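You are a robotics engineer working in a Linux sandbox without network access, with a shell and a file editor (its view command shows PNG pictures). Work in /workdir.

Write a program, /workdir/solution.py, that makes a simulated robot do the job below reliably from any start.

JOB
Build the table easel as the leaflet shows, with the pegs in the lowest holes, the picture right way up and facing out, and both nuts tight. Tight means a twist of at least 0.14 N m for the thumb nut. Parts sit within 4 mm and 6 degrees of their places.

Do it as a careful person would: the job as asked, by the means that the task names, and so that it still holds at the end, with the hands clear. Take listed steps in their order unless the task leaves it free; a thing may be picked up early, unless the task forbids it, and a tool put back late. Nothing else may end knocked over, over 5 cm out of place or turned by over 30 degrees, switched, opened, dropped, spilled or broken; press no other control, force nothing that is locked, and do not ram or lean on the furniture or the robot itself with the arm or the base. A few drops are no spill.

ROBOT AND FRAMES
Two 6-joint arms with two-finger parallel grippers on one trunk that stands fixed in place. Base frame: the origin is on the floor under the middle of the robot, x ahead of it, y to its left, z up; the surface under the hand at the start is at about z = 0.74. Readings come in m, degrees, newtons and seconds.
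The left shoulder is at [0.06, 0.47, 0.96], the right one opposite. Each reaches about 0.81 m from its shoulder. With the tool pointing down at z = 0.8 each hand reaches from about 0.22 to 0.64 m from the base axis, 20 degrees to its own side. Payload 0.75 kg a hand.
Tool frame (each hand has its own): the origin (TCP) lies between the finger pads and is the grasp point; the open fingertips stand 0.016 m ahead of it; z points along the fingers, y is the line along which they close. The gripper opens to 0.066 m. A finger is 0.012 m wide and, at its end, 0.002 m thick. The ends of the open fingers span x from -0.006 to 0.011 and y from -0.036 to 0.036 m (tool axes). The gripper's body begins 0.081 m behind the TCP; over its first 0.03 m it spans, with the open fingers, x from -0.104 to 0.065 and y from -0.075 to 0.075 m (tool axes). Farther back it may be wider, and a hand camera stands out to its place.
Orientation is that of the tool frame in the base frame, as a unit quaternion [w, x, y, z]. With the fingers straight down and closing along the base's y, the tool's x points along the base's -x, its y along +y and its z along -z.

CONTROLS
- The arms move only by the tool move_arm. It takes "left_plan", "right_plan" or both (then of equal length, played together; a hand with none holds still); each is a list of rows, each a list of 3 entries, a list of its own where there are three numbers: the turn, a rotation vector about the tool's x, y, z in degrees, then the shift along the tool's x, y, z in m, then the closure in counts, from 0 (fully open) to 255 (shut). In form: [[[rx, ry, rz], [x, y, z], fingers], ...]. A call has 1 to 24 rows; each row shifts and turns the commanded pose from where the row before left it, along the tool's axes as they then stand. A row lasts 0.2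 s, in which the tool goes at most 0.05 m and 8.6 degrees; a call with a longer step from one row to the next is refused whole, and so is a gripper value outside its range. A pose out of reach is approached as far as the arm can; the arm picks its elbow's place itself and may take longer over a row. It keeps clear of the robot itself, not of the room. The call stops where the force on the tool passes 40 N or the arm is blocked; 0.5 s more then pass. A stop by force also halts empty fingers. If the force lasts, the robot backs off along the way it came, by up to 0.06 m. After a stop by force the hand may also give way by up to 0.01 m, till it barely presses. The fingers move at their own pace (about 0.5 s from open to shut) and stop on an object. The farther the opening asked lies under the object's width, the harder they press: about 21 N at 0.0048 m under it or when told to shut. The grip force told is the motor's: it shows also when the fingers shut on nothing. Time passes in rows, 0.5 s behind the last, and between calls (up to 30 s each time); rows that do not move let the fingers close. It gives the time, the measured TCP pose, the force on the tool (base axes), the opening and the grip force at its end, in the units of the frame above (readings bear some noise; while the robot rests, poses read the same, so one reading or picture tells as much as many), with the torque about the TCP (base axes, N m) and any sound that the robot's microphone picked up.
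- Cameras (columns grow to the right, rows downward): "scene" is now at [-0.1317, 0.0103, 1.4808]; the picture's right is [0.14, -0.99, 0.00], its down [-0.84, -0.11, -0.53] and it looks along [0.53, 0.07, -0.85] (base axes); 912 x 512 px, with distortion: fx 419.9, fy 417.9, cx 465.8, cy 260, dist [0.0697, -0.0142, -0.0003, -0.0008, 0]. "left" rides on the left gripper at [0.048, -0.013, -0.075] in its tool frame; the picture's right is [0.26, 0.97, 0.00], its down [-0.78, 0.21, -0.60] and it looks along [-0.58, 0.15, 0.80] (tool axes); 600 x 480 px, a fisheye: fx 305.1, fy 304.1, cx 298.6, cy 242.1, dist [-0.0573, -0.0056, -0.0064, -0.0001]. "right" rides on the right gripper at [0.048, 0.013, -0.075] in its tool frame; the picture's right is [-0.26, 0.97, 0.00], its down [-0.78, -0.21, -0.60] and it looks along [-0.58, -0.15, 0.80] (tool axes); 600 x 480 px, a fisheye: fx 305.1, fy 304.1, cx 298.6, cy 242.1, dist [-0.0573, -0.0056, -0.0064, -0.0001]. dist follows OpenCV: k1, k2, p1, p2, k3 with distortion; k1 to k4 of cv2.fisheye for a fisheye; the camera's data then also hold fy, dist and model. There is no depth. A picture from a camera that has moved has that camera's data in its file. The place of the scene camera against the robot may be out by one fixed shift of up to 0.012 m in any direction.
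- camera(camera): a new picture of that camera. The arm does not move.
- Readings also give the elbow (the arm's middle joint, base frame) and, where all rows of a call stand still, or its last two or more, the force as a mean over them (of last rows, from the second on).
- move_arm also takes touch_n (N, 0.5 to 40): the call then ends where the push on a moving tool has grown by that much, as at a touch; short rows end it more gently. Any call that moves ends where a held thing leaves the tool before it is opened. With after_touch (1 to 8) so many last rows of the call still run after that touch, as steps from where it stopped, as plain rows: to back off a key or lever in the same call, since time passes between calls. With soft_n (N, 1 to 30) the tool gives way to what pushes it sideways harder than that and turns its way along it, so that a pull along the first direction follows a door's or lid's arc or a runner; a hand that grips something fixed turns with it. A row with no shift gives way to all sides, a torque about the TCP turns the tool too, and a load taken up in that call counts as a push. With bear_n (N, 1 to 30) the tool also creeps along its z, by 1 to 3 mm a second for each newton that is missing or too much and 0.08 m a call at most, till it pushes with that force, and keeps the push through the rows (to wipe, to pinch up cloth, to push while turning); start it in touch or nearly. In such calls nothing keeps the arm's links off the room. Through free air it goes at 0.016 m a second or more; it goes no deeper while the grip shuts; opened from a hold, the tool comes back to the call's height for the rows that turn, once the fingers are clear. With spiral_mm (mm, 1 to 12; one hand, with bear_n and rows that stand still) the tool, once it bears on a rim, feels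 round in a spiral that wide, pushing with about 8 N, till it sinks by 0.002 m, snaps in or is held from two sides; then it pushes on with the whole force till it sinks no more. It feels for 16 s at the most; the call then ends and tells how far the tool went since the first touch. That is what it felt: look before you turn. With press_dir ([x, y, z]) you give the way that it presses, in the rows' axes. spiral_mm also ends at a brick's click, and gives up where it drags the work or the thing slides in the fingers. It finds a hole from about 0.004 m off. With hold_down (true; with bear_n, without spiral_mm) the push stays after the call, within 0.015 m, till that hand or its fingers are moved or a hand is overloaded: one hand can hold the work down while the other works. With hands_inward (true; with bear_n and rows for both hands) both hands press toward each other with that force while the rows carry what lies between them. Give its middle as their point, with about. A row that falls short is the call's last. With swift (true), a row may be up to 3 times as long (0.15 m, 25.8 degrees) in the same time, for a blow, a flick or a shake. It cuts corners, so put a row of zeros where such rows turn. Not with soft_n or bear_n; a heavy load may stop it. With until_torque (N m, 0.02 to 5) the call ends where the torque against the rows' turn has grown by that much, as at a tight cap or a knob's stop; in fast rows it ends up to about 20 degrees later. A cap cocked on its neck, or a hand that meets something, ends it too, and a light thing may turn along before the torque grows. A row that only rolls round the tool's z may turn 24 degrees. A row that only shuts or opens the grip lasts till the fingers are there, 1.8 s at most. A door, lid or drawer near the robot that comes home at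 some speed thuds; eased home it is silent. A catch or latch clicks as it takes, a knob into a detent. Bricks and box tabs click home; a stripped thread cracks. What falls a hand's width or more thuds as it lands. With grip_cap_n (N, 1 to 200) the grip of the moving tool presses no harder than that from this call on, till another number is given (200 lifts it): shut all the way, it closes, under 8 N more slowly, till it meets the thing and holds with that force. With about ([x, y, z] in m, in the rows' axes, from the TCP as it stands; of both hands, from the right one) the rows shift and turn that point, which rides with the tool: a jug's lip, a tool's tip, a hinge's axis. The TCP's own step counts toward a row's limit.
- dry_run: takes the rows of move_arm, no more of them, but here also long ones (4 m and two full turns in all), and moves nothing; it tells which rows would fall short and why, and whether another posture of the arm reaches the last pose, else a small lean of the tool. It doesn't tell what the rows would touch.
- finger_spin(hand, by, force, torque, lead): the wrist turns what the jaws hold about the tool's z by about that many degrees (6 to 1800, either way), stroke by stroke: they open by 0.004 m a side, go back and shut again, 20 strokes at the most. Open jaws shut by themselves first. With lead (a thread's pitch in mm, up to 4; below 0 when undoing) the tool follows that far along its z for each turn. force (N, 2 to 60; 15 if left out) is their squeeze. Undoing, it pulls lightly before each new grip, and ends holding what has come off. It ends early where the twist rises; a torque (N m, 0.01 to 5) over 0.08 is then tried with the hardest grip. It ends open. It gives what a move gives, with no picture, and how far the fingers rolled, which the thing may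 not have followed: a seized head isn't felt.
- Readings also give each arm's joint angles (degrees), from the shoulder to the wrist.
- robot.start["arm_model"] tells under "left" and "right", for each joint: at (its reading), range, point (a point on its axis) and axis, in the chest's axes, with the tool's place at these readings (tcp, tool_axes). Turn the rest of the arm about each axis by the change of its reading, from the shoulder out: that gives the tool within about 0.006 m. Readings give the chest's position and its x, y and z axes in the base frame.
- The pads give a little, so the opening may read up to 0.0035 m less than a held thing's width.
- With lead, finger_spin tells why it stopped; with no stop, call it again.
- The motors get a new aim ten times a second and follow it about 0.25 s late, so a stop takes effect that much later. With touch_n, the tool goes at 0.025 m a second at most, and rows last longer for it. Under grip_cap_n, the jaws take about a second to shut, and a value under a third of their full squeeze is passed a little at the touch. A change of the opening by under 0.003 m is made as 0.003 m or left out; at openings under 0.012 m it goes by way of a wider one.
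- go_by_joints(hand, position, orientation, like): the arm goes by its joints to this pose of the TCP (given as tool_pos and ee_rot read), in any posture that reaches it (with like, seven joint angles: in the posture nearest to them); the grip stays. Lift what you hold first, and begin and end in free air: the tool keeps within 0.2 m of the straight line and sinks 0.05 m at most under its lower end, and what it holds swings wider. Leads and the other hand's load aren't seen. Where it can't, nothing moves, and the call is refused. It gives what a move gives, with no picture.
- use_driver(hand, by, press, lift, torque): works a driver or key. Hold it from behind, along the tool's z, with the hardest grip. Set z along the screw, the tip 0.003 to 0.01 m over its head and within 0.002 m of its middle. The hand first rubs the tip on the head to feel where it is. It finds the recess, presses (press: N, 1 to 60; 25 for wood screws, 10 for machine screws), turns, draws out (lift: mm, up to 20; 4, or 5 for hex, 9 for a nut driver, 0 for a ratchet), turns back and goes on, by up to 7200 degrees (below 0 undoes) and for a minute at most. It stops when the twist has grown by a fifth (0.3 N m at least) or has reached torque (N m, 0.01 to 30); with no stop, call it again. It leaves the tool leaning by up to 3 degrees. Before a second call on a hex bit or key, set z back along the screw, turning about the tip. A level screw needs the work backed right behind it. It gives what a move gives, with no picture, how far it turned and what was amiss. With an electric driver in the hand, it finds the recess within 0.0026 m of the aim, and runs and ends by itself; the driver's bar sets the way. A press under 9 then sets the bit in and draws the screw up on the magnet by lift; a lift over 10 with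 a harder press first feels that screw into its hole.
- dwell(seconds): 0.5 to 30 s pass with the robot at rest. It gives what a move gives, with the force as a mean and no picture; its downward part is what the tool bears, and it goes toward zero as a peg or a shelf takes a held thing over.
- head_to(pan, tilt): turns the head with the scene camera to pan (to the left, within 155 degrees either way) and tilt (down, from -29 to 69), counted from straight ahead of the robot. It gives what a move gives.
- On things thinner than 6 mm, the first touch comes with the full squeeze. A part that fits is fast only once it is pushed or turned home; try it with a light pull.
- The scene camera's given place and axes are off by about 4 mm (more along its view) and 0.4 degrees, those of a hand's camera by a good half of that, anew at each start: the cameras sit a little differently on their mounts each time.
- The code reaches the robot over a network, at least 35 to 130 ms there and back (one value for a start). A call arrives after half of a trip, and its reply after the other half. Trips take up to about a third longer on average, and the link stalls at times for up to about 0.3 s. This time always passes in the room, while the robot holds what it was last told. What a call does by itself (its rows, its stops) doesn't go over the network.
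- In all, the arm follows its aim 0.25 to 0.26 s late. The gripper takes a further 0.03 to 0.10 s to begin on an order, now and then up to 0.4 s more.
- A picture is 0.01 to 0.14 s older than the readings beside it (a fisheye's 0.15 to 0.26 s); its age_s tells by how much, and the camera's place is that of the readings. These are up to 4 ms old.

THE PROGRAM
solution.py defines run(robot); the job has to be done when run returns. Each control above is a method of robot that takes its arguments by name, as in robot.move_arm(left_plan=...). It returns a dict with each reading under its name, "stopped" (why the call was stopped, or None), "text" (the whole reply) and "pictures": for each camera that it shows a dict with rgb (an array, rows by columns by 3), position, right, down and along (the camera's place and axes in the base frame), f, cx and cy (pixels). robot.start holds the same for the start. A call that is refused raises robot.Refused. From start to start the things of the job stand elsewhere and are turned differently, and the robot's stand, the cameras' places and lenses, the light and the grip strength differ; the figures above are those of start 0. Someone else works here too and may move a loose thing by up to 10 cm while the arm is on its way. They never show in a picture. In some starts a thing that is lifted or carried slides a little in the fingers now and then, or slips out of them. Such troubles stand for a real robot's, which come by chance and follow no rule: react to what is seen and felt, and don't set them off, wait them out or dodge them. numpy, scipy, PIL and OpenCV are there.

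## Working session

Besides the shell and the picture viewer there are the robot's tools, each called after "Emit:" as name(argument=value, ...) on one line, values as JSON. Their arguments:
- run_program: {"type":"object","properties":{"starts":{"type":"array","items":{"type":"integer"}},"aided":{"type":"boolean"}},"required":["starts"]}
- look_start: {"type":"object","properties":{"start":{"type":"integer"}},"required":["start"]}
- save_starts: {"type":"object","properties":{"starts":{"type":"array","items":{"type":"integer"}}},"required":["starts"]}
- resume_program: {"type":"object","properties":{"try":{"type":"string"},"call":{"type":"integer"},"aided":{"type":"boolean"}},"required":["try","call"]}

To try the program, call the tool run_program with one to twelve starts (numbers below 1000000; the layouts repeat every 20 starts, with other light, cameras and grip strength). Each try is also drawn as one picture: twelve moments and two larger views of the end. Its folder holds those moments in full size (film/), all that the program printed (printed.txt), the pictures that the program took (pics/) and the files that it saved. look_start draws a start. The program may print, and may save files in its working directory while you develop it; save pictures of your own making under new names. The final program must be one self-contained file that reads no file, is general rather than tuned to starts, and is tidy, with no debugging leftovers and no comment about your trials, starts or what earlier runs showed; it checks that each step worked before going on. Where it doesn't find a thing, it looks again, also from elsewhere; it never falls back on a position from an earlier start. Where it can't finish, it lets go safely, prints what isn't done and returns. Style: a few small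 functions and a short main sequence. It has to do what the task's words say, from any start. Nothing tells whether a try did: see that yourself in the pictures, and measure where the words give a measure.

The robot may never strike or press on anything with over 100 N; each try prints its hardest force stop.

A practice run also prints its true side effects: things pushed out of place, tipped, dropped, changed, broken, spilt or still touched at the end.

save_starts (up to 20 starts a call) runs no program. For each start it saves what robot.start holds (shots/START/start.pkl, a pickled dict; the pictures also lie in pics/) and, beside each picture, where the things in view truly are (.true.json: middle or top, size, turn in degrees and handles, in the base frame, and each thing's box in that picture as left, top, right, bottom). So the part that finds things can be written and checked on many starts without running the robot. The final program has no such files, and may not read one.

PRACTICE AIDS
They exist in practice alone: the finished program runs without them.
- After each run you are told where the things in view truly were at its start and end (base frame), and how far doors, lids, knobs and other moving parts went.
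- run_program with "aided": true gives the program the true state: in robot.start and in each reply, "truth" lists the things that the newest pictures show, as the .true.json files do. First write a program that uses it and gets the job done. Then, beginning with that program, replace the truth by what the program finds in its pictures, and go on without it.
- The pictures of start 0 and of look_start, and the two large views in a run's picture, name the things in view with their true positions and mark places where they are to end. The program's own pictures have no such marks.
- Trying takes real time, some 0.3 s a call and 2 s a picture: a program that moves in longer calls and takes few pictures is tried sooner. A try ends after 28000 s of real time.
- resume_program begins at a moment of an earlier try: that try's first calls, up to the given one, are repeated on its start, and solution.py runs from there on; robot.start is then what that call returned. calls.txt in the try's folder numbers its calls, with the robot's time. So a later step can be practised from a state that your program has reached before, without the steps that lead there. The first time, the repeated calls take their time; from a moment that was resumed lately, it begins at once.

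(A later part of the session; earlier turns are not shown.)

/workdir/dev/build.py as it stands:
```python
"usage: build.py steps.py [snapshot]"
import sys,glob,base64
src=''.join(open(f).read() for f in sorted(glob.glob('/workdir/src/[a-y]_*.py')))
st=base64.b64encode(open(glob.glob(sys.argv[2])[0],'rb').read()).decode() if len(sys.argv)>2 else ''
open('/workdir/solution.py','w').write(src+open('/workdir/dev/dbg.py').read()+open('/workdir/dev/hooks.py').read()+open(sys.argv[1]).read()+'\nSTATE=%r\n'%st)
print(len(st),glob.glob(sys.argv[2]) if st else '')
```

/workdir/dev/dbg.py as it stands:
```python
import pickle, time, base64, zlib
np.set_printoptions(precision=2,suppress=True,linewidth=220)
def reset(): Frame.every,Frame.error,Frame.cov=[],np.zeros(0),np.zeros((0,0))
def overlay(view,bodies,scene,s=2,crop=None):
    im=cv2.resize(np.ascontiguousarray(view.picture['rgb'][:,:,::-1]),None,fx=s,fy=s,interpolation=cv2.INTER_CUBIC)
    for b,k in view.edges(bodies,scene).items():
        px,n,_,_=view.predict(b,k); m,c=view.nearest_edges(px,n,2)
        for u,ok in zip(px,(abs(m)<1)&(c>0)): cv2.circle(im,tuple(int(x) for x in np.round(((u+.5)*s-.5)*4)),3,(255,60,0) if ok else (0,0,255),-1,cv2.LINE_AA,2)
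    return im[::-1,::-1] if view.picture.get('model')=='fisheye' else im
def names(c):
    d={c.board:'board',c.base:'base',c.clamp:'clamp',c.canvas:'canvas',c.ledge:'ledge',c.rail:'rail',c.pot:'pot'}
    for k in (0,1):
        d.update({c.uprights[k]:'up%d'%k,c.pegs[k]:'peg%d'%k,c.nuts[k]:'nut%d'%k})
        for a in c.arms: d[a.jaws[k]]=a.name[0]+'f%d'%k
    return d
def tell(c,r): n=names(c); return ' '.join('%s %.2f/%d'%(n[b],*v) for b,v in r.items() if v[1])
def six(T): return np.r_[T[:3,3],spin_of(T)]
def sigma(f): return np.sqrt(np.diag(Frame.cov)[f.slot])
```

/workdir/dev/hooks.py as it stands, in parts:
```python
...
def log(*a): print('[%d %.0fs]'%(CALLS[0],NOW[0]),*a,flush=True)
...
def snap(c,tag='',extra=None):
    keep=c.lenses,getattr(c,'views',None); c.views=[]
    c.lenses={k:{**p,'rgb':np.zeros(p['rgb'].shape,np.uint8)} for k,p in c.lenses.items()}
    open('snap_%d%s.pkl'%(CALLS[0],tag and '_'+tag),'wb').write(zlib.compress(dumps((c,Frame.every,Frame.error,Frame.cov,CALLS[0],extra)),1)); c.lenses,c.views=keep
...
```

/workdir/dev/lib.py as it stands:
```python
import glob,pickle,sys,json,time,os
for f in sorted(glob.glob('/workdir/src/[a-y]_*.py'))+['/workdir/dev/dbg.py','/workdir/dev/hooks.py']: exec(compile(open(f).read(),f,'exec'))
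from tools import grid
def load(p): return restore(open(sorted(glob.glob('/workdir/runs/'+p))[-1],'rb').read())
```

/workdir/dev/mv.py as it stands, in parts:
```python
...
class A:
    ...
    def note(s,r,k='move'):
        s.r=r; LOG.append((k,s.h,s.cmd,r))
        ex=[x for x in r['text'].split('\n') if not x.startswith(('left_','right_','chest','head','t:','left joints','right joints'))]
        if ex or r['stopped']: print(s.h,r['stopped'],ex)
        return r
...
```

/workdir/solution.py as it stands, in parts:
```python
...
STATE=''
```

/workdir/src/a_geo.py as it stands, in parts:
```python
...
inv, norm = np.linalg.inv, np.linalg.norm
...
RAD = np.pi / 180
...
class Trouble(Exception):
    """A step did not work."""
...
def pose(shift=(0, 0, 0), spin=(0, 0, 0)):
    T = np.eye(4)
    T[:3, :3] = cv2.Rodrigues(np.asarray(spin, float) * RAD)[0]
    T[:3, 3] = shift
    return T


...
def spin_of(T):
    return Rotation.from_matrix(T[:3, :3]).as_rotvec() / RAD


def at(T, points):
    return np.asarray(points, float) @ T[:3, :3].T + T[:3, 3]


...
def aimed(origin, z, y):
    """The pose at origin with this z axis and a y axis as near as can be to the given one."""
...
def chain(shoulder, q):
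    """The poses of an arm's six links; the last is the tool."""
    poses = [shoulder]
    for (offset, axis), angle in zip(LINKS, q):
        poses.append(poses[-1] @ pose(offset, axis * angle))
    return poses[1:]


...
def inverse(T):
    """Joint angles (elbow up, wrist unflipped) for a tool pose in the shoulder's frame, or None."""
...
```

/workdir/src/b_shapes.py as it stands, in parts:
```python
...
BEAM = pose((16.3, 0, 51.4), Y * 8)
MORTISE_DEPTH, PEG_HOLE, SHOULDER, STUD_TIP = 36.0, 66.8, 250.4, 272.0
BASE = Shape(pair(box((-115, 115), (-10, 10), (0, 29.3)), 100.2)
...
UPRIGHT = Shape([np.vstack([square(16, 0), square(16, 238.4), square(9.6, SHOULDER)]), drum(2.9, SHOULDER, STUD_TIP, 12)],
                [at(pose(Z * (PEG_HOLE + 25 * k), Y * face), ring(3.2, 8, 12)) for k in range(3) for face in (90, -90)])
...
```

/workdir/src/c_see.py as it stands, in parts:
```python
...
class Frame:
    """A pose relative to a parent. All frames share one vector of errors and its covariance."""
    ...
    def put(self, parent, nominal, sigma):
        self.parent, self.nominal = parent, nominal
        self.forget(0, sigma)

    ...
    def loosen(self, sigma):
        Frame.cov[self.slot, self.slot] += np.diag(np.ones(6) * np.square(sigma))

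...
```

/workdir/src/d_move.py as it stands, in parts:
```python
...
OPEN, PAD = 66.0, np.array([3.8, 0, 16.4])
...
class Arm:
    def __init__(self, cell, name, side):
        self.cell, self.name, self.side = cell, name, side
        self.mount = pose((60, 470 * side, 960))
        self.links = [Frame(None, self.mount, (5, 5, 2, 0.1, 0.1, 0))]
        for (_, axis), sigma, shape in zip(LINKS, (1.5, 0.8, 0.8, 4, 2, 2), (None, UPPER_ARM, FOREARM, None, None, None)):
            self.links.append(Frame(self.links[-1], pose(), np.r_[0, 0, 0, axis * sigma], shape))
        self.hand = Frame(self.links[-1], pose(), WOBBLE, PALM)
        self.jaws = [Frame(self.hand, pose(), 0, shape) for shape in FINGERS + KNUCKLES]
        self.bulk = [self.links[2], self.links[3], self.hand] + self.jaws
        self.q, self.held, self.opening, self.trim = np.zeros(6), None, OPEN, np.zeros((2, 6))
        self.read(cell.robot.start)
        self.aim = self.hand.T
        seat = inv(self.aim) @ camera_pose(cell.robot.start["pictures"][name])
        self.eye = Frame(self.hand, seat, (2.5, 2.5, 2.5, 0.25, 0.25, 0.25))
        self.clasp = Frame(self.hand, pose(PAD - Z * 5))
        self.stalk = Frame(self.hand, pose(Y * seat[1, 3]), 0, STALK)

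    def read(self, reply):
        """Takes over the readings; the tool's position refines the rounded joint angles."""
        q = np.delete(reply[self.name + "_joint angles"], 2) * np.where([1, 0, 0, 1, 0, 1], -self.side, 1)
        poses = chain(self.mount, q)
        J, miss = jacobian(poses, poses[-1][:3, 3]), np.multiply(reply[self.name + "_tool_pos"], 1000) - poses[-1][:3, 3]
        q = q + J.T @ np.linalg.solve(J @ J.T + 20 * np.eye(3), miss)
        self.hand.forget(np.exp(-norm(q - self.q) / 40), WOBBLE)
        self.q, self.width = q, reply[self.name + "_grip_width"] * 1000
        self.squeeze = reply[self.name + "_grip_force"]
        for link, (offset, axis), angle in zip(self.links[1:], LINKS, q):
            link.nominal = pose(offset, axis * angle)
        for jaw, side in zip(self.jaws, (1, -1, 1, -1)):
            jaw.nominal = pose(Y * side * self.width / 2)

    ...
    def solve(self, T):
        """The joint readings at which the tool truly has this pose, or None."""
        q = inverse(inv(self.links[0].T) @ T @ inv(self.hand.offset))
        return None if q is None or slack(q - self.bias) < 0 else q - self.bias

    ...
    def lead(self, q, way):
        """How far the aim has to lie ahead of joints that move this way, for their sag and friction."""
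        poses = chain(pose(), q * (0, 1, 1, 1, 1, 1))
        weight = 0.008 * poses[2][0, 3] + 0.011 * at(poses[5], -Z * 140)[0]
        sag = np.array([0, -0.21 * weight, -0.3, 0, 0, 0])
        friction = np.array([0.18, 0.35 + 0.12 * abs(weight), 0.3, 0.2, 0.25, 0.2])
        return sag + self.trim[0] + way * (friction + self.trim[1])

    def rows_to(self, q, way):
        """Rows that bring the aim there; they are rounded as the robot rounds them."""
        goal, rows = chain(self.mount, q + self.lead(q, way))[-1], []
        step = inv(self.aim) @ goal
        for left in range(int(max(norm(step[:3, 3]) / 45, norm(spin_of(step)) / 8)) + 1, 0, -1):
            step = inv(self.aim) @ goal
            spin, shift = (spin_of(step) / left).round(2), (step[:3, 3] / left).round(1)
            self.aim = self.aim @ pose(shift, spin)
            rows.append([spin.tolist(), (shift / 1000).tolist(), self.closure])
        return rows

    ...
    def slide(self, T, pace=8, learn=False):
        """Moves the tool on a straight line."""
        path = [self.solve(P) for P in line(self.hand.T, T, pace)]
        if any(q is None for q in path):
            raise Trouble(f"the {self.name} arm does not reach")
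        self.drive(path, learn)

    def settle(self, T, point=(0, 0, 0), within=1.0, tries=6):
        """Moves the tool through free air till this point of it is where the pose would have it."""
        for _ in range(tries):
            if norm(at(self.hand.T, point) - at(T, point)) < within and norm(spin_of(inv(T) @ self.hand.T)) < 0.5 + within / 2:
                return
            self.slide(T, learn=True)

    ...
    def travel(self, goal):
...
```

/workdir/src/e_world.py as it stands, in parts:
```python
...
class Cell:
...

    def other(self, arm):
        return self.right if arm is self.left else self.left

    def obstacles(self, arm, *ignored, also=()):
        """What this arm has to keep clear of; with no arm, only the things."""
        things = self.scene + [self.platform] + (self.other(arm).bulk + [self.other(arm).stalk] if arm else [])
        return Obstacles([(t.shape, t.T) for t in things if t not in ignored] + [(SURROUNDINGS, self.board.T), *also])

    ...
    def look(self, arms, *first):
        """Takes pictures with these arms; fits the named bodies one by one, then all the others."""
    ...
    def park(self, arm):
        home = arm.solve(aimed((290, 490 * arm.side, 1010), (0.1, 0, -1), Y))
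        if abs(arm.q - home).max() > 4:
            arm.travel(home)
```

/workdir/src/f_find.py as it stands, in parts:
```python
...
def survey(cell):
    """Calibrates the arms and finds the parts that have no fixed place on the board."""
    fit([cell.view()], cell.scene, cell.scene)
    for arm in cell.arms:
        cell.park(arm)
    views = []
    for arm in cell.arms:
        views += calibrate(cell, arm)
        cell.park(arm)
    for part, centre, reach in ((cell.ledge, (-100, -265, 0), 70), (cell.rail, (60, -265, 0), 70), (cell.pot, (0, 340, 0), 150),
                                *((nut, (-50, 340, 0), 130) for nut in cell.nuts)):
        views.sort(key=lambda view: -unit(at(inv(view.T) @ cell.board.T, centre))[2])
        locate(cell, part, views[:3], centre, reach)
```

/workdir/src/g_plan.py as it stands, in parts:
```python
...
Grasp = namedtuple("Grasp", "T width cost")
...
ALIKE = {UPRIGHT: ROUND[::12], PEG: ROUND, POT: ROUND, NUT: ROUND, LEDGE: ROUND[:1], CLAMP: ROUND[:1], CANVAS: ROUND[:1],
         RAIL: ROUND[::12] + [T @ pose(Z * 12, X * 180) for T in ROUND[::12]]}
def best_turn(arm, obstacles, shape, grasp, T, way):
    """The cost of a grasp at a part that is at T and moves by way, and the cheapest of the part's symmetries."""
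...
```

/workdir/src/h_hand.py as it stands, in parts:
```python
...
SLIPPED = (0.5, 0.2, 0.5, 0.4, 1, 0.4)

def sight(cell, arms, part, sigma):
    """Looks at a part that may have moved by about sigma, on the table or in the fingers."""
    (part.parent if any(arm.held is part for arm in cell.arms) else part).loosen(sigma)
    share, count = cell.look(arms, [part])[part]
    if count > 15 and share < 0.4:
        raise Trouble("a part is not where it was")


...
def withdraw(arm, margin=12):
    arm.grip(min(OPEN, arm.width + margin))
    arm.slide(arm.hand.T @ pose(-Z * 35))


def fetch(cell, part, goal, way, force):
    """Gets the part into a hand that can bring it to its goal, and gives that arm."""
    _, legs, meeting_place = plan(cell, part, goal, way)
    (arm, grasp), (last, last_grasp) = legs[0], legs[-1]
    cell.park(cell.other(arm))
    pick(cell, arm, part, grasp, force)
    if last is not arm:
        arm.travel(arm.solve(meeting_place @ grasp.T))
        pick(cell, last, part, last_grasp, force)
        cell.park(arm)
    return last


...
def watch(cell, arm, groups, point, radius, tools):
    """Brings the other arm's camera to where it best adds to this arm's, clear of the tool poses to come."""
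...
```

```bash
cd /workdir/dev; export OMP_NUM_THREADS=1; cat > m1.py <<'E'
from lib import *
M=pickle.load(open(glob.glob('/workdir/runs/%s/moves.pkl'%sys.argv[1])[0],'rb'))
for n,q0,path,aim,q,learn,held in M[-int(sys.argv[2]):]:
    print(n[0],'want',path[-1]-q0,'miss',path[-1]-q,'lead',aim-path[-1],'lag',aim-q,'L' if learn else '')
E
python m1.py 011_start5 34
```

```text
r want [ -9.56 -53.81  41.43 -16.71  -0.65  67.92] miss [ 0.94  0.   -0.09 -0.61  0.54  1.12] lead [-0.11 -0.66  0.15 -0.75 -0.42  0.48] lag [ 0.83 -0.66  0.06 -1.36  0.11  1.61] 
r want [ 0.94  0.   -0.09 -0.61  0.54  1.12] miss [ 0.65  0.1  -0.17 -0.6   0.26  0.72] lead [ 0.5   0.06 -0.6  -0.74  0.4   0.46] lag [ 1.15  0.16 -0.78 -1.34  0.65  1.18] L
l want [-46.17  61.94 -37.62  14.19 -29.65 -54.51] miss [ 0.28  0.35 -0.23 -0.48  0.23  0.59] lead [-0.41  0.39 -0.56  0.7  -0.54 -0.65] lag [-0.14  0.74 -0.79  0.22 -0.32 -0.06] 
l want [ 0.28  0.35 -0.23 -0.48  0.23  0.59] miss [ 0.02  0.28 -0.2   0.3   0.24  0.29] lead [ 0.18  0.39 -0.54 -0.58  0.17  0.14] lag [ 0.21  0.67 -0.74 -0.28  0.4   0.43] L
l want [ 0.17  3.13 -0.9   1.43 -1.69 -0.69] miss [-0.1   0.25  0.22 -0.29  0.01  0.41] lead [ 0.19  0.48 -0.64  0.68 -0.54 -0.63] lag [ 0.09  0.73 -0.42  0.39 -0.53 -0.21] L
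l want [-0.1   0.26  0.2  -0.29  0.03  0.42] miss [ 0.31  0.22 -0.22  0.01  0.23  0.22] lead [-0.4   0.56  0.14 -0.44 -0.16  0.25] lag [-0.09  0.77 -0.09 -0.43  0.07  0.47] L
l want [ 0.31  0.22 -0.23  0.01  0.23  0.22] miss [-0.09  0.01  0.09  0.11 -0.25 -0.58] lead [ 0.14  0.6  -0.54  0.05  0.27  0.33] lag [ 0.06  0.61 -0.45  0.16  0.02 -0.24] L
l want [ 0.04  2.   -0.61  0.79 -1.33 -1.03] miss [-0.13  0.15 -0.03  0.    0.24 -0.13] lead [ 0.12  0.57 -0.49  0.53 -0.53 -0.43] lag [-0.01  0.73 -0.52  0.53 -0.29 -0.56] L
l want [-0.13  0.16 -0.05 -0.    0.25 -0.12] miss [ 0.01  0.05  0.08  0.08  0.17 -0.02] lead [-0.26  0.62 -0.53  0.05  0.17 -0.48] lag [-0.25  0.67 -0.45  0.13  0.34 -0.5 ] L
l want [ 0.01  0.05  0.08  0.08  0.17 -0.02] miss [ 0.07 -0.12  0.1  -0.6  -0.26  0.38] lead [-0.1   0.61  0.05  0.51  0.24 -0.16] lag [-0.03  0.49  0.14 -0.09 -0.02  0.22] L
l want [ 0.07 -0.12  0.09 -0.6  -0.26  0.38] miss [-0.03  1.07  0.12  0.4  -0.24 -0.22] lead [ 0.07 -2.75  0.11 -0.41 -0.41  0.11] lag [ 0.04 -1.68  0.23 -0.01 -0.64 -0.11] L
l want [-0.03  1.08  0.12  0.4  -0.23 -0.22] miss [-0.07  0.35 -0.06 -0.02  0.36  0.18] lead [-0.06  0.51  0.14  0.26 -0.49 -0.47] lag [-0.14  0.86  0.09  0.25 -0.13 -0.29] L
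l want [-0.07  0.35 -0.06 -0.02  0.37  0.18] miss [ 0.03  0.04  0.31  0.09 -0.45 -0.22] lead [-0.25  0.62 -0.49  0.04  0.14  0.02] lag [-0.22  0.66 -0.18  0.12 -0.31 -0.19] L
l want [-0.   -4.27 -0.97 -1.22  5.08  1.77] miss [ 0.05  0.61  0.19 -0.13 -0.24  0.37] lead [-0.08 -2.47 -0.39 -0.24 -0.02 -0.05] lag [-0.03 -1.86 -0.21 -0.37 -0.26  0.33] 
l want [-16.93  12.86 -26.24  59.7    4.83 134.1 ] miss [ 0.19 -0.36  0.36  0.31 -0.35 -0.2 ] lead [-0.24  0.49  0.14  0.26 -0.33 -0.06] lag [-0.05  0.13  0.49  0.57 -0.69 -0.27] 
l want [ 0.19 -0.36  0.36  0.31 -0.35 -0.2 ] miss [-0.03  0.89 -0.12 -0.4   0.34  0.4 ] lead [ 0.07 -2.92  0.11  0.25 -0.34 -0.38] lag [ 0.05 -2.02 -0.   -0.15 -0.    0.02] L
r want [  33.53   73.75  -46.29   76.94  -30.15 -107.46] miss [-0.6   0.15  0.32  0.14 -0.05 -0.46] lead [ 0.74  0.21 -0.66  0.22 -0.42 -0.22] lag [ 0.14  0.36 -0.34  0.37 -0.47 -0.68] 
r want [-0.6   0.15  0.32  0.14 -0.05 -0.46] miss [-0.1  -0.06  0.29 -0.45 -0.06  0.24] lead [-0.12  0.21  0.15  0.23  0.09 -0.23] lag [-0.22  0.15  0.43 -0.21  0.03  0.  ] L
l want [-0.1   1.09  2.75  2.14 -1.47 -2.92] miss [ 0.1  -0.31  0.47 -0.07 -0.25  0.18] lead [-0.23  0.49  0.04  0.08 -0.19 -0.2 ] lag [-0.13  0.18  0.51  0.01 -0.44 -0.03] L
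l want [ 0.11 -0.29  0.42 -0.12 -0.24  0.23] miss [ 0.02  0.12  0.29 -0.01 -0.17 -0.07] lead [ 0.06 -2.68  0.25 -0.23 -0.3  -0.04] lag [ 0.08 -2.55  0.53 -0.24 -0.47 -0.11] L
l want [ 0.02  0.13  0.28 -0.02 -0.17 -0.06] miss [ 0.    0.11 -0.1  -0.03  0.15  0.14] lead [-0.08  0.3   0.35 -0.07 -0.36 -0.04] lag [-0.08  0.42  0.26 -0.1  -0.21  0.1 ] L
l want [ 0.    0.12 -0.1  -0.03  0.15  0.15] miss [ 0.    0.01 -0.01 -0.13  0.15 -0.15] lead [-0.06  0.33 -0.41 -0.06 -0.   -0.03] lag [-0.05  0.34 -0.42 -0.18  0.14 -0.19] L
l want [-0.08  0.33  0.34  0.37  0.14 -1.22] miss [-0.09  0.24 -0.24 -0.13  0.15  0.08] lead [-0.19  0.29  0.32  0.09  0.06 -0.16] lag [-0.28  0.53  0.08 -0.05  0.21 -0.08] L
l want [-0.09  0.25 -0.26 -0.15  0.15  0.1 ] miss [ 0.1  -0.06 -0.16 -0.15 -0.05  0.2 ] lead [-0.23  0.38 -0.4  -0.23  0.13 -0.1 ] lag [-0.13  0.32 -0.56 -0.38  0.08  0.1 ] L
l want [ 0.1  -0.05 -0.17 -0.15 -0.05  0.2 ] miss [-0.06  0.42 -0.09 -0.04 -0.05  0.3 ] lead [ 0.09 -2.69 -0.51 -0.3  -0.04  0.01] lag [ 0.02 -2.27 -0.6  -0.34 -0.09  0.31] L
l want [-0.06  0.42 -0.1  -0.05 -0.05  0.31] miss [-0.09  0.41 -0.11 -0.34  0.14  0.31] lead [-0.18  0.32 -0.54 -0.09 -0.04  0.13] lag [-0.28  0.73 -0.66 -0.43  0.1   0.44] L
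l want [-0.09  0.41 -0.12 -0.35  0.14  0.31] miss [-0.04  0.23 -0.11 -0.15  0.13  0.01] lead [-0.22  0.45 -0.57 -0.3   0.12  0.25] lag [-0.26  0.68 -0.69 -0.45  0.25  0.27] L
l want [-0.04  0.23 -0.12 -0.16  0.13  0.02] miss [-0.02  0.19 -0.1   0.14  0.11  0.02] lead [-0.25  0.52 -0.62 -0.35  0.18  0.04] lag [-0.27  0.71 -0.72 -0.21  0.29  0.06] L
l want [-0.01  0.25 -0.22  0.07  0.22 -0.13] miss [-0.02 -0.21  0.16 -0.02 -0.07  0.17] lead [-0.08  0.57 -0.66 -0.21  0.23 -0.13] lag [-0.11  0.36 -0.5  -0.23  0.16  0.04] L
l want [-0.02 -0.21  0.15 -0.03 -0.07  0.18] miss [ 0.01 -0.02  0.43  0.38 -0.18 -0.62] lead [-0.06 -2.6   0.15 -0.09 -0.29  0.26] lag [-0.05 -2.61  0.57  0.29 -0.47 -0.36] L
l want [ 0.01 -0.01  0.42  0.38 -0.18 -0.61] miss [ 0.    0.06  0.37  0.16 -0.08 -0.31] lead [-0.09 -1.08  0.32  0.07 -0.35 -0.07] lag [-0.09 -1.02  0.69  0.22 -0.43 -0.38] L
l want [ 0.    0.06  0.37  0.15 -0.08 -0.31] miss [ 0.01 -0.31  0.32 -0.03  0.02 -0.11] lead [-0.08  0.42  0.43  0.12 -0.38 -0.17] lag [-0.07  0.11  0.75  0.09 -0.36 -0.28] L
l want [ 0.01 -0.31  0.31 -0.03  0.02 -0.1 ] miss [ 0.05 -0.17  0.33  0.36 -0.19 -0.8 ] lead [-0.08 -2.65  0.56 -0.06 -0.11 -0.23] lag [-0.03 -2.82  0.89  0.29 -0.3  -1.03] L
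l want [ 0.05 -0.16  0.32  0.35 -0.19 -0.79] miss [ 0.06  0.21  0.11  0.16 -0.19 -0.09] lead [ 0.09 -2.74  0.71  0.13 -0.38 -0.49] lag [ 0.15 -2.53  0.82  0.29 -0.57 -0.59] L
```

```bash
cd /workdir/dev; export OMP_NUM_THREADS=1; cat > m2.py <<'E'
from lib import *
for f in sorted(glob.glob('/workdir/runs/0%s/moves.pkl'%sys.argv[1])):
  M=pickle.load(open(f,'rb'))
  for nm in ('left','right'):
    out=[]
    for j in range(6):
        A=[];b=[]
        for n,q0,path,aim,q,learn,held in M:
            if n!=nm or not learn or abs(q[j]-q0[j])<0.08: continue
            poses=chain(pose(),q*(0,1,1,1,1,1)); w=0.008*poses[2][0,3]+0.011*at(poses[5],-Z*140)[0]
            s=np.sign(q[j]-q0[j]); A.append([1,s] if j!=1 else [1,s,w-5,(w-5)*s]); b.append((aim-q)[j])
        if len(b)<5: continue
        x=np.linalg.lstsq(np.array(A),b,rcond=None)[0]; out.append('%s+-%.2f'%(x,np.std(np.array(A)@x-b)))
    print(f[14:24],nm[0],*out)
E
python m2.py '1*'
```

```text
010_start0 l [-0.73  0.92 -0.13  0.18]+-0.07 [0.03 0.26]+-0.14 [-0.07  0.31]+-0.34 [0.01 0.35]+-0.16 [0.04 0.18]+-0.23
010_start0 r [0.4  0.07]+-0.91 [ 0.46  0.7  -0.08 -0.02]+-0.79 [-0.31 -0.07]+-0.49 [-0.58  0.82]+-0.39 [-0.07  0.07]+-0.41 [0.71 0.55]+-0.74
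010_start3 l [-0.05  0.07]+-0.41 [-0.56  0.94 -0.14  0.24]+-0.35 [0.57 0.09]+-0.22 [0.03 0.18]+-0.27 [-0.31  0.07]+-0.35
010_start3 r [0.27 0.3 ]+-0.39 [ 0.21  0.15 -0.17  0.02]+-0.12 [-0.18  0.16]+-0.29 [-0.17  0.94]+-0.31 [-0.12  0.26]+-0.18 [0.12 0.29]+-0.71
011_start5 l [-0.11  0.18]+-0.19 [-0.17  0.8  -0.24  0.19]+-0.21 [-0.04  0.28]+-0.29 [0.04 0.18]+-0.43 [-0.17  0.05]+-0.27 [-0.19  0.12]+-0.41
011_start5 r [0.27 0.41]+-0.28 [-0.34  0.89 -0.27  0.15]+-0.06 [-0.41  0.19]+-0.30 [-0.59  0.29]+-0.46 [0.   0.44]+-0.17 [0.31 0.19]+-0.52
```

```bash
cd /workdir; grep -l go_by_joints dev/*.py; grep -h "now the measured" -r runs/*/printed.txt | head -3; cat dev/x7.py; grep -h -B1 -A3 "go_by" dev/x*.py | head -40; ls runs
```

```text
dev/mv.py
right stopped in row 1 (right hand): the force on the tool passed its limit at 40 N (the readings are from after the stop); the commanded pose is now the measured one ['stops so far: 1, the hardest at 40 N', 'stopped in row 1 (right hand): the force on the tool passed its limit at 40 N (the readings are from after the stop); the commanded pose is now the measured one']
def run(robot):
    L,R=A(robot,'left'),A(robot,'right')
    park={'left':pose((300,480,1000),ori()),'right':pose((300,-480,1000),ori())}
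    for a in (L,R): a.jump(park[a.h])
    out=[]
    a=L; T=pose((430,60,900),ori(-10,50)); a.go(T,still=2); q0=ik(a.h,T,a.q)
    def rec(k): out.append((k,ik(a.h,a.cmd,q0),a.r))
    for i in range(12): a.go(pose((0,0,.01*(i%2)))@T,still=2); rec('tiny')
    for i in range(10):
        a.go(fk(a.h,q0-[1,4,2,2,2,2]),step=10); a.go(T,step=10,still=2); rec('AB')
    for i in range(16):
        a.go(fk(a.h,q0-[1,4,2,2,2,2]),step=10); a.go(pose((.25*i,0,0))@T,step=10,still=2); rec('ABx')
    for i in range(8):
        a.go(fk(a.h,q0-[1,4,2,2,2,2]),step=10); a.go(T,step=2,still=2); rec('ABslow')
    for i in range(8):
        a.go(fk(a.h,q0-[1,4,2,2,2,2]),step=10); a.go(T,step=50,still=2); rec('ABfast')
    pickle.dump((out,LOG),open('log.pkl','wb'))
    for k,qc,r in out:
        h='left'; tq=(jac(h,joints(r,h))*np.array([180/np.pi/1000]*3+[1]*3)[:,None]).T@np.r_[r['left_mean force'],r['left_wrist_torque']]
        print(k.ljust(6),('%5.1f '*3)%tuple(tool(r,h)[:3,3]-fk(h,qc)[:3,3]),'|',('%5.2f '*6)%tuple(joints(r,h)-qc),'|',('%5.2f '*5)%tuple(tq[:5]))
002_start1
003_start0
004_start1
005_start1
006_start1
007_start1
008_start1
009_start1
010_start0
010_start3
011_start5
```

```bash
cd /workdir; cat dev/mv.py | head -40; cat > dev/s3.py <<'E'
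def steps(c):
    # how does the commanded pose relate to go_by_joints, and how firm is the grip
    part=c.uprights[1]; a=c.left
    seat=lambda h=0: c.base.T@BEAM@pose((0,60,h))
    S=min(ALIKE[UPRIGHT],key=lambda S:norm(spin_of(inv(seat()@S)@part.T)))
    tool=lambda h: seat(h)@S@inv(a.load[1])
    rel=lambda: six(inv(seat())@part.T@inv(S))
    a.slide(tool(15))
    T=chain(a.mount,a.q+a.lead(a.q,0*a.q))[-1]
    r=c.note(c.robot.go_by_joints(hand='left',position=(T[:3,3]/1000).round(4).tolist(),orientation=np.roll(Rotation.from_matrix(T[:3,:3]).as_quat(),1).tolist(),like=c.robot.last['left_joint angles']))
    log(r['text'][:300]); a.aim=T; a.trim*=0
    log(rel(),inverse(inv(a.mount)@T)-a.q)
    for trial in range(5):
        a.settle(tool(6),a.load[1][:3,3],1.5)
        sight(c,c.arms,part,SLIPPED); log('rel',rel(),Frame.error[a.clasp.slot])
        a.slide(tool(2),learn=True); log('near',rel())
        bias=np.zeros(3)
        for k in range(8):
            a.slide(pose(seat()[:3,:3]@bias)@tool(-5),4); e=rel(); log(k,e,bias,c.robot.last['left_contact_force'])
            if e[2]<-2.5: break
            bias[:2]=np.clip(bias[:2]-0.7*e[:2],-3,3)
        if trial==4: break
        a.slide(tool(6),4)
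    for h in (-15,-25,-35,-42,-48):
        a.slide(tool(h),4); log(h,rel(),c.robot.last['left_contact_force'])
    sight(c,c.arms,part,SLIPPED); log('rel',rel(),Frame.error[a.clasp.slot])
E
cd dev; python build.py s3.py '../runs/011_start5/snap_*_hover.pkl'; tail -3 ../runs/011_start5/calls.txt
```

```text
np.set_printoptions(precision=2,suppress=True,linewidth=200)
def rows_to(A,B,g,step=40,ang=7):
    w=turn_of(A[:3,:3].T@B[:3,:3])
    n=max(1,int(np.ceil(max(norm(B[:3,3]-A[:3,3])/step,norm(w)/ang))))
    out=[]; P=A
    for i in range(1,n+1):
        N=pose(A[:3,3]+(B[:3,3]-A[:3,3])*i/n,A[:3,:3]@rot(w*i/n)); D=inv(P)@N
        out.append([turn_of(D).tolist(),(D[:3,3]/1000).tolist(),g]); P=N
    return out
LOG=[]
class A:
    def __init__(s,robot,h):
        s.robot,s.h,s.r,s.g=robot,h,robot.start,0; s.cmd=tool(s.r,h)
    @property
    def q(s): return ik(s.h,tool(s.r,s.h),joints(s.r,s.h))
    def note(s,r,k='move'):
        s.r=r; LOG.append((k,s.h,s.cmd,r))
        ex=[x for x in r['text'].split('\n') if not x.startswith(('left_','right_','chest','head','t:','left joints','right joints'))]
        if ex or r['stopped']: print(s.h,r['stopped'],ex)
        return r
    def jump(s,T):
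        x,y,z,w=Rotation.from_matrix(T[:3,:3]).as_quat(); s.cmd=T
        return s.note(s.robot.go_by_joints(hand=s.h,position=(T[:3,3]/1000).tolist(),orientation=[w,x,y,z],like=np.insert(ik(s.h,T,s.q),2,0).tolist()),'jump')
    def go(s,T,step=40,ang=7,still=0,**kw):
        if ik(s.h,T) is None: print('unreachable',T[:3,3]); return
        rows=rows_to(s.cmd,T,s.g,step,ang)+[[[0,0,0],[0,0,0],s.g]]*still; s.cmd=T
        for i in range(0,len(rows),24): r=s.note(s.robot.move_arm(**{s.h+'_plan':rows[i:i+24]},**kw))
        return r
    def shot(s,c=None):
        r=s.robot.camera(camera=c or s.h); LOG.append(('pic',c or s.h,s.r,r)); return r
    def show(s,t=''):
        print(t,'t',s.r['t'],'pos',tool(s.r,s.h)[:3,3],'q',s.q,'dq',ik(s.h,s.cmd,s.q)-s.q,'F',s.r[s.h+'_contact_force'],s.r[s.h+'_wrist_torque'],'w',s.r[s.h+'_grip_width'],s.r[s.h+'_grip_force'])
def truth(r,name): return [t for t in r['truth'] if t['name']==name]
310320 ['../runs/011_start5/snap_129_hover.pkl']
127 240.9 s move_arm
128 240.9 s camera
129 241.0 s camera
```

Emit:
resume_program(try="011_start5", call=129)

```text
start 5: the program ran to its end; ended at 293 s after 57 calls; force stops 0; side effects: easel upright1 is still touched; picture: runs/012_start5/film.png
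truly, at the start (base frame, m): easel upright middle [0.478, 0.115, 0.769], turned -90.0 degrees; ledge peg middle [0.528, 0.293, 0.777], turned -90.0 degrees; easel upright middle [0.478, 0.165, 0.769], turned -90.0 degrees; ledge peg middle [0.528, 0.237, 0.777], turned -90.0 degrees; canvas ledge middle [0.393, -0.315, 0.761], turned -90.0 degrees; flower canvas middle [0.614, -0.315, 0.812], turned -90.0 degrees; canvas clamp bar middle [0.477, -0.315, 0.762], turned -90.0 degrees; easel head rail middle [0.549, -0.315, 0.764], turned -90.0 degrees; blue dipper pot middle [0.563, 0.367, 0.768], turned 116.0 degrees; thumb nut middle [0.361, 0.212, 0.756], turned 100.0 degrees; thumb nut middle [0.472, 0.294, 0.756], turned -156.0 degrees; easel base middle [0.519, -0.05, 0.776], turned -90.0 degrees; easel work board middle [0.489, -0.05, 0.764], turned -90.0 degrees
truly, at the end (base frame, m): easel upright middle [0.478, 0.115, 0.769], turned -90.0 degrees; ledge peg middle [0.528, 0.293, 0.777], turned -90.0 degrees; easel upright middle [0.55, 0.009, 0.898], turned 90.0 degrees; ledge peg middle [0.528, 0.237, 0.777], turned -90.0 degrees; canvas ledge middle [0.393, -0.315, 0.761], turned -90.0 degrees; flower canvas middle [0.614, -0.315, 0.812], turned -90.0 degrees; canvas clamp bar middle [0.477, -0.315, 0.762], turned -90.0 degrees; easel head rail middle [0.549, -0.315, 0.764], turned -90.0 degrees; blue dipper pot middle [0.563, 0.367, 0.768], turned 116.0 degrees; thumb nut middle [0.361, 0.212, 0.756], turned 100.0 degrees; thumb nut middle [0.472, 0.294, 0.756], turned -156.0 degrees; easel base middle [0.519, -0.05, 0.776], turned -90.0 degrees; easel work board middle [0.489, -0.05, 0.764], turned -90.0 degrees; easel leaflet middle [0.827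, 0.133, 0.873], turned -102.0 degrees; blue tray middle [0.749, -0.235, 0.752], turned -90.0 degrees
[131 243s] t: 243.1
left_tool_pos: [0.5435, 0.0159, 0.9465]
left_ee_rot: [0.0, 0.841, -0.013, 0.54]
left_contact_force: [3.5, -4.3, 1.5]
left_wrist_torque: [-0.04, 0.06, -0.07]
left_grip_width: 0.0152
left_grip_force: 21.2
left_joint angles: [56.2, 46.4, 0.0, 61.9, -72.7, 51.6, -86.5]
left_elbow: [0.2042, 0.25
[131 243s] [-0.43 -1.93 17.86 -0.93  0.03  0.11] [-0.05 -1.2  -0.03  0.15 -0.12  0.06]
[137 247s] look ['l', 'r'] up1 0.95/401
[137 247s] rel [ 0.63  0.96  5.43 -0.1  -0.    0.22] [-0.25 -0.67  0.16  0.27 -0.15 -0.12]
[138 249s] near [ 0.48  0.28  0.39 -0.18  0.13  0.14]
[139 250s] 0 [ 0.03 -0.12 -4.48 -0.21  0.09  0.05] [0. 0. 0.] [1.9, -0.4, 2.1]
[150 258s] look ['l', 'r'] up1 0.95/401
[150 258s] rel [ 0.15  0.9   5.12 -0.06 -0.11  0.2 ] [-0.2  -0.68  0.05  0.16  0.08 -0.04]
[151 260s] near [-0.18 -0.2   2.65 -0.13  0.03  0.05]
[152 261s] 0 [-0.26  0.14 -5.56 -0.03  0.06  0.03] [0. 0. 0.] [1.2, -2.3, 2.1]
[157 264s] look ['l', 'r'] up1 0.97/402
[157 264s] rel [-0.   -0.27  5.89 -0.93  0.11  0.13] [-0.29 -0.7   0.16  0.01  0.09 -0.13]
[158 266s] near [-1.36 -0.85  2.6  -0.25  0.12 -0.22]
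[159 268s] 0 [-0.61  0.99 -7.61  0.13  0.15  0.06] [0. 0. 0.] [0.1, -0.3, 2.7]
[164 271s] look ['l', 'r'] up1 0.95/403
[164 271s] rel [ 0.52 -1.16  7.65 -0.31 -0.12  0.1 ] [-0.31 -0.71  0.12 -0.1   0.28 -0.17]
[165 273s] near [-0.72 -0.04 -0.17 -0.   -0.14  0.07]
[166 274s] 0 [-0.29  0.29 -7.2   0.15  0.06 -0.1 ] [0. 0. 0.] [-0.6, -0.6, 2.0]
[174 280s] look ['l', 'r'] up1 0.92/415
[174 280s] rel [-0.4  -0.62  4.81  0.03  0.04  0.06] [-0.25 -0.7   0.1  -0.18  0.41 -0.23]
[175 282s] near [ 0.64 -1.47  5.23 -0.38 -0.25  0.1 ]
[176 283s] 0 [ 2.14 -0.72 -0.58  0.1  -0.88 -0.23] [0. 0. 0.] [2.1, -3.3, 6.4]
[177 284s] 1 [-2.5   0.69 -5.13 -0.26  0.13  0.02] [-1.5  0.5  0. ] [9.1, -12.4, -3.4]
[178 286s] -15 [ -0.08  -0.86 -12.37  -0.42  -0.16  -0.16] [-6.6, 7.0, 3.7]
[179 287s] -25 [ -1.42   0.75 -27.26   0.04   0.11  -0.27] [-0.5, 1.1, 2.4]
[180 289s] -35 [  0.44  -0.34 -32.22  -0.01  -0.25  -0.18] [-8.0, 11.9, 2.4]
[181 290s] -42 [  1.23  -0.16 -37.28   0.08  -0.72  -0.29] [-1.4, 3.8, 6.5]
[182 291s] -48 [  2.57  -2.04 -37.08  -0.45  -0.75   0.04] [-6.8, 11.3, 8.5]
[186 293s] look ['l', 'r'] up1 0.91/398
[186 293s] rel [ -0.27   0.16 -37.09   0.59   0.55   0.02] [-0.42 -0.63  0.29  0.04 -0.94  0.75]
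```

```bash
cd /workdir/src; python - <<'E'
s=open('b_shapes.py').read()
s=s.replace("= 36.0, 66.8","= 37.1, 66.8")
open('b_shapes.py','w').write(s)
s=open('d_move.py').read()
s=s.replace("""        self.aim = self.hand.T
        seat =""","""        seat =""").replace("seat = inv(self.aim) @ camera_pose","seat = inv(self.hand.T) @ camera_pose")
s=s.replace("""    def rows_to(self""",'''    def anchor(self):
        """Commands the present pose outright, so that the aim from which the rows count is known."""
        T = chain(self.mount, self.q + self.lead(self.q, np.zeros(6)))[-1]
        position, (x, y, z, w) = T[:3, 3].round(1), Rotation.from_matrix(T[:3, :3]).as_quat().round(4)
        self.aim = pose(position, Rotation.from_quat([x, y, z, w]).as_rotvec() / RAD)
        self.cell.note(self.cell.robot.go_by_joints(hand=self.name, position=(position / 1000).tolist(), orientation=[w, x, y, z],
                                                    like=self.angles))

    def rows_to(self''')
s=s.replace("""        q = np.delete(reply[self.name + "_joint angles"], 2)""","""        self.angles = reply[self.name + "_joint angles"]
        q = np.delete(self.angles, 2)""")
s=s.replace("np.array([0, -0.21 * weight, -0.3, 0, 0, 0])","np.array([0, -0.15 * weight, -0.1, 0, 0, 0])")
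s=s.replace("np.array([0.18, 0.35 + 0.12 * abs(weight), 0.3, 0.2, 0.25, 0.2])","np.array([0.15, 0.15 + 0.17 * abs(weight), 0.4, 0.25, 0.25, 0.25])")
open('d_move.py','w').write(s)
s=open('f_find.py').read()
s=s.replace("""    for arm in cell.arms:
        cell.park(arm)
    views = []""","""    for arm in cell.arms:
        arm.anchor()
        cell.park(arm)
    views = []""")
open('f_find.py','w').write(s)
s=open('e_world.py').read()
s=s.replace("""    def other(self""",'''    @property
    def easel(self):
        return [part for part in self.scene if part is self.base or part.parent is self.base]

    def other(self''')
open('e_world.py','w').write(s)
E
cat > i_fit.py <<'E'


# ---------------------------------------------------------------- putting parts in their places

Seat = namedtuple("Seat", "pose entry partners radius")
NUDGED, PLAY = (0.5, 0.5, 0, 0, 0, 0.3), (0.1, 0.1, 0.1, 0.3, 0.3, 0.2)


def between(cell, height, ahead=0):
    """The pose midway between the uprights at this height over their feet."""
    right, left = (at(upright.T, Z * height) for upright in cell.uprights)
    return aimed((left + right) / 2, sum(upright.T[:3, 2] for upright in cell.uprights), left - right) @ pose(-X * ahead)


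def stir(cell, arms, part, sigma):
    """Looks at a part and at the easel, which it may have pushed about."""
    cell.base.loosen(NUDGED)
    for other in cell.easel[1:]:
        other.loosen(PLAY)
    sight(cell, arms, part, sigma, [other for other in cell.easel if other is not part])


def feel_in(arm, tool, miss, height, depth):
    """Presses lightly beyond this height and works off the sideways miss, till the part is that deep."""
    bias = np.zeros(3)
    for _ in range(4):
        arm.slide(tool(height, bias), 5)
        if miss()[2] < depth:
            return True
        bias[:2] = np.clip(bias[:2] - 0.6 * miss()[:2], -2.5, 2.5)
    return False


def insert(cell, arm, part, seat):
    """Brings the held part to its seat and lets go."""
    grasp = Grasp(inv(arm.load[1]), arm.width, 0)
    _, S = best_turn(arm, cell.obstacles(None, part), part.shape, grasp, seat.pose(0), seat.pose(0)[:3, 2] * (seat.entry + 15))
    if S is None:
        raise Trouble("the part is held so that it cannot be put in")
    part.nominal = part.nominal @ inv(S)

    def tool(height, bias=(0, 0, 0)):
        return seat.pose(height) @ pose(bias) @ inv(arm.load[1])

    def miss():
        height = (inv(seat.pose(0)) @ part.T)[2, 3]
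        return (inv(seat.pose(height)) @ part.T)[:3, 3] + Z * height

    arm.travel(arm.solve(tool(seat.entry + 15)))
    watch(cell, arm, ([part], seat.partners), seat.pose(seat.entry)[:3, 3], seat.radius,
          [tool(height) @ pose(-Z * back) for height in (seat.entry, seat.entry / 2, 0) for back in (0, 35)])
    stir(cell, cell.arms, part, SLIPPED)
    for _ in range(8):
        arm.settle(tool(seat.entry + 6), arm.load[1][:3, 3], 1.5)
        stir(cell, cell.arms, part, SLIPPED)
        arm.slide(tool(seat.entry + 2.5), learn=True)
        log('near',miss())
        if feel_in(arm, tool, miss, seat.entry - 6, seat.entry - 3):
            break
        log('failed',miss())
    else:
        raise Trouble("the part does not go in")
    for height in np.linspace(seat.entry, -3, int(seat.entry / 45) + 2)[1:]:
        for _ in range(3):
            done = feel_in(arm, tool, miss, height, height + 4)
            log('push',height,miss(),cell.robot.last[arm.name+'_contact_force'])
            stir(cell, cell.arms, part, SLIPPED)
            log('seen',miss(),spin_of(inv(seat.pose(height))@part.T),Frame.error[arm.clasp.slot])
            if miss()[2] < height + 4.5:
                break
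    snap(cell,'in')
    T, arm.held = part.T, None
    part.put(cell.base, inv(cell.base.T) @ T, 0.3)
    withdraw(arm, 9)
    stir(cell, cell.arms, part, (1, 1, 1, 1, 1, 1))
    log('final',miss(),spin_of(inv(seat.pose(0))@part.T),'base',six(inv(cell.board.T)@cell.base.T))


def seats(cell):
    """Where each part belongs, in the leaflet's order. A seat's pose is a function of the height over it."""
    def on(parent, T):
        return lambda height: parent.T @ T @ pose(Z * height)

    def across(level, ahead=0):
        return lambda height: between(cell, level + height, ahead)

    ledge = PEG_HOLE + 7.6
    return {
        cell.pot: Seat(on(cell.base, pose((-80, 0, 10))), 10.7, [cell.base], 45),
        **{upright: Seat(on(cell.base, BEAM @ pose((0, y, -MORTISE_DEPTH))), MORTISE_DEPTH, [cell.base], 40)
           for upright, y in zip(cell.uprights, (-60, 60))},
        **{peg: Seat(on(upright, pose((-8, 0, PEG_HOLE), -Y * 90)), 25, [upright], 45) for peg, upright in zip(cell.pegs, cell.uprights)},
        cell.ledge: Seat(across(ledge), STUD_TIP - ledge, cell.uprights, 90),
        cell.canvas: Seat(across(ledge + 16, 18), 9, [cell.ledge], 100),
        cell.clamp: Seat(across(ledge + 16 + 127), STUD_TIP - ledge - 16 - 127, cell.uprights, 90),
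        cell.rail: Seat(across(SHOULDER), STUD_TIP - SHOULDER, cell.uprights, 90),
        **{nut: Seat(on(upright, pose(Z * (SHOULDER + 12))), STUD_TIP - SHOULDER - 12, [upright], 30)
           for nut, upright in zip(cell.nuts, cell.uprights)},
    }


def mount(cell, part, seat, force=200):
    goal = seat.pose(0)
    arm = fetch(cell, part, goal, goal[:3, 2] * (seat.entry + 15), force)
    snap(cell,'held')
    insert(cell, arm, part, seat)
E
python - <<'E'
s=open('/workdir/src/h_hand.py').read()
s=s.replace("def sight(cell, arms, part, sigma):","def sight(cell, arms, part, sigma, *others):").replace("cell.look(arms, [part])[part]","cell.look(arms, [part], *others)[part]")
s=s.replace("""    cell.park(cell.other(arm))
""","""    log('plan',names(cell)[part],_,[(a.name,at(g.T,PAD).round(),g.T[:3,2].round(1)) for a,g in legs])
    cell.park(cell.other(arm))
""")
open('/workdir/src/h_hand.py','w').write(s)
E
cd ../dev; cat > s4.py <<'E'
def steps(c):
    if not STATE: survey(c); snap(c,'survey')
    for a in c.arms: a.anchor(); a.trim*=0
    for part,seat in list(seats(c).items())[:4]:
        mount(c,part,seat,10 if part is c.pot else 200); snap(c,names(c)[part])
E
python build.py s4.py '../runs/011_start5/snap_*_survey.pkl'
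```

```text
252308 ['../runs/011_start5/snap_68_survey.pkl']
```

Emit:
resume_program(try="011_start5", call=68)

```text
start 5: the program ran to its end; ended at 473 s after 249 calls; force stops 0; side effects: easel peg1 is still touched; picture: runs/013_start5/film.png
truly, at the start (base frame, m): easel upright middle [0.478, 0.115, 0.769], turned -90.0 degrees; ledge peg middle [0.528, 0.293, 0.777], turned -90.0 degrees; easel upright middle [0.478, 0.165, 0.769], turned -90.0 degrees; ledge peg middle [0.528, 0.237, 0.777], turned -90.0 degrees; canvas ledge middle [0.393, -0.315, 0.761], turned -90.0 degrees; flower canvas middle [0.614, -0.315, 0.812], turned -90.0 degrees; canvas clamp bar middle [0.477, -0.315, 0.762], turned -90.0 degrees; easel head rail middle [0.549, -0.315, 0.764], turned -90.0 degrees; blue dipper pot middle [0.563, 0.367, 0.768], turned 116.0 degrees; thumb nut middle [0.361, 0.212, 0.756], turned 100.0 degrees; thumb nut middle [0.472, 0.294, 0.756], turned -156.0 degrees; easel base middle [0.519, -0.05, 0.776], turned -90.0 degrees; easel work board middle [0.489, -0.05, 0.764], turned -90.0 degrees
truly, at the end (base frame, m): easel upright middle [0.551, -0.111, 0.897], turned -90.0 degrees; ledge peg middle [0.528, 0.293, 0.776], turned -89.0 degrees; easel upright middle [0.552, 0.009, 0.897], turned 90.0 degrees; ledge peg middle [0.494, 0.236, 0.773], turned -87.0 degrees; canvas ledge middle [0.393, -0.315, 0.761], turned -90.0 degrees; flower canvas middle [0.614, -0.315, 0.812], turned -90.0 degrees; canvas clamp bar middle [0.477, -0.315, 0.762], turned -90.0 degrees; easel head rail middle [0.549, -0.315, 0.764], turned -90.0 degrees; blue dipper pot middle [0.44, -0.05, 0.779], turned -5.0 degrees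; thumb nut middle [0.361, 0.212, 0.756], turned 100.0 degrees; thumb nut middle [0.472, 0.294, 0.756], turned -156.0 degrees; easel work board middle [0.489, -0.05, 0.764], turned -90.0 degrees; easel base middle [0.52, -0.051, 0.776], turned -90.0 degrees; painted red t-shirt middle [0.477, -0.666, 0.772], its own corners (two of the hem, then the upper outer ends) [[0.398, -0.67, 0.741], [0.47, -0.662, 0.741], [0.526, -0.764, 0.741], [0.422, -0.589, 0.741]], the middle of its top edge [0.561, -0.688, 0.745], 21% lying open; easel leaflet middle [0.827, 0.133, 0.873], turned -102.0 degrees
 -5.33 -0.05]
[231 360s] look ['l', 'r'] up0 0.93/324 base 0.85/1315 pot 0.87/117
[231 360s] final [-0.2   0.29 -0.24] [0.02 0.62 0.38] base [29.68 -0.01  0.05 -0.03 -0.05 -0.02]
[231 360s] plan up1 4.973057815347362 [('left', array([ -5.,   0., 134.]), array([-1. ,  0. , -0.3]))]
[240 384s] look ['l'] up1 0.98/177 nut0 0.33/113
[245 388s] look ['l'] up1 0.79/177 nut0 0.28/90
[253 397s] look ['l'] up1 0.79/175 nut0 0.35/112
[261 411s] look ['l', 'r'] up1 0.87/175 base 0.88/438 up0 0.95/65 pot 0.83/23
[269 417s] look ['l', 'r'] up1 0.89/175 base 0.89/443 up0 0.96/69 pot 0.78/23
[270 419s] near [-1.08  0.47 35.34]
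[275 426s] push -3.0 [1.17 0.42 3.56] [3.0, -4.2, 7.9]
[279 428s] look ['l', 'r'] up1 0.91/148 base 0.82/416 up0 0.94/79 pot 1.00/6
[279 428s] seen [-0.67  0.32  3.44] [ 0.19 -0.51  0.03] [ 0.4  -0.89 -0.01 -0.17 -1.49 -0.45]
[283 434s] push -3.0 [ 1.85 -0.52  3.19] [3.3, -7.5, 9.9]
[287 435s] look ['l', 'r'] up1 0.90/148 base 0.80/420 up0 0.93/83 pot 1.00/6
[287 435s] seen [-0.24  0.22  3.31] [ 0.41 -0.66 -0.18] [ 0.43 -0.95 -0.33  0.12 -1.97 -0.34]
[291 441s] push -3.0 [ 0.43 -0.32  3.38] [0.5, -1.3, 8.8]
[295 443s] look ['l', 'r'] up1 0.89/148 base 0.83/409 up0 0.94/80 pot 1.00/6
[295 443s] seen [-0.62  0.41  3.63] [-0.22 -0.78 -0.17] [ 0.73 -0.99 -0.49  0.09 -1.81 -0.32]
[301 448s] look ['l', 'r'] up1 0.91/152 base 0.85/542 up0 0.97/131 pot 0.88/50
[301 448s] final [-0.97  0.08  2.89] [-0.1  -0.5  -0.01] base [30.89 -0.82  0.05 -0.02 -0.03 -0.26]
[301 448s] plan peg0 11.983984194094669 [('left', array([-3.,  1.,  8.]), array([-0.7,  0.2, -0.7]))]
[307 463s] look ['l'] peg0 0.51/51 nut0 0.14/90
[311 466s] look ['l'] peg0 0.54/50 nut0 0.20/64
[317 473s] look ['l'] peg0 0.13/54 nut0 0.24/68
Traceback (most recent call last):
  File "solution.py", line 1119, in run
    try: steps(c)
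         ~~~~~^^^
  File "solution.py", line 1126, in steps
    mount(c,part,seat,10 if part is c.pot else 200); snap(c,names(c)[part])
    ~~~~~^^^^^^^^^^^^^^^^^^^^^^^^^^^^^^^^^^^^^^^^^^
  File "solution.py", line 1042, in mount
    arm = fetch(cell, part, goal, goal[:3, 2] * (seat.entry + 15), force)
  File "solution.py", line 908, in fetch
    pick(cell, arm, part, grasp, force)
    ~~~~^^^^^^^^^^^^^^^^^^^^^^^^^^^^^^^
  File "solution.py", line 894, in pick
    sight(cell, [arm], part, SHIFTED)
    ~~~~~^^^^^^^^^^^^^^^^^^^^^^^^^^^^
  File "solution.py", line 869, in sight
    raise Trouble("a part is not where it was")
<run_path>.Trouble: a part is not where it was
```

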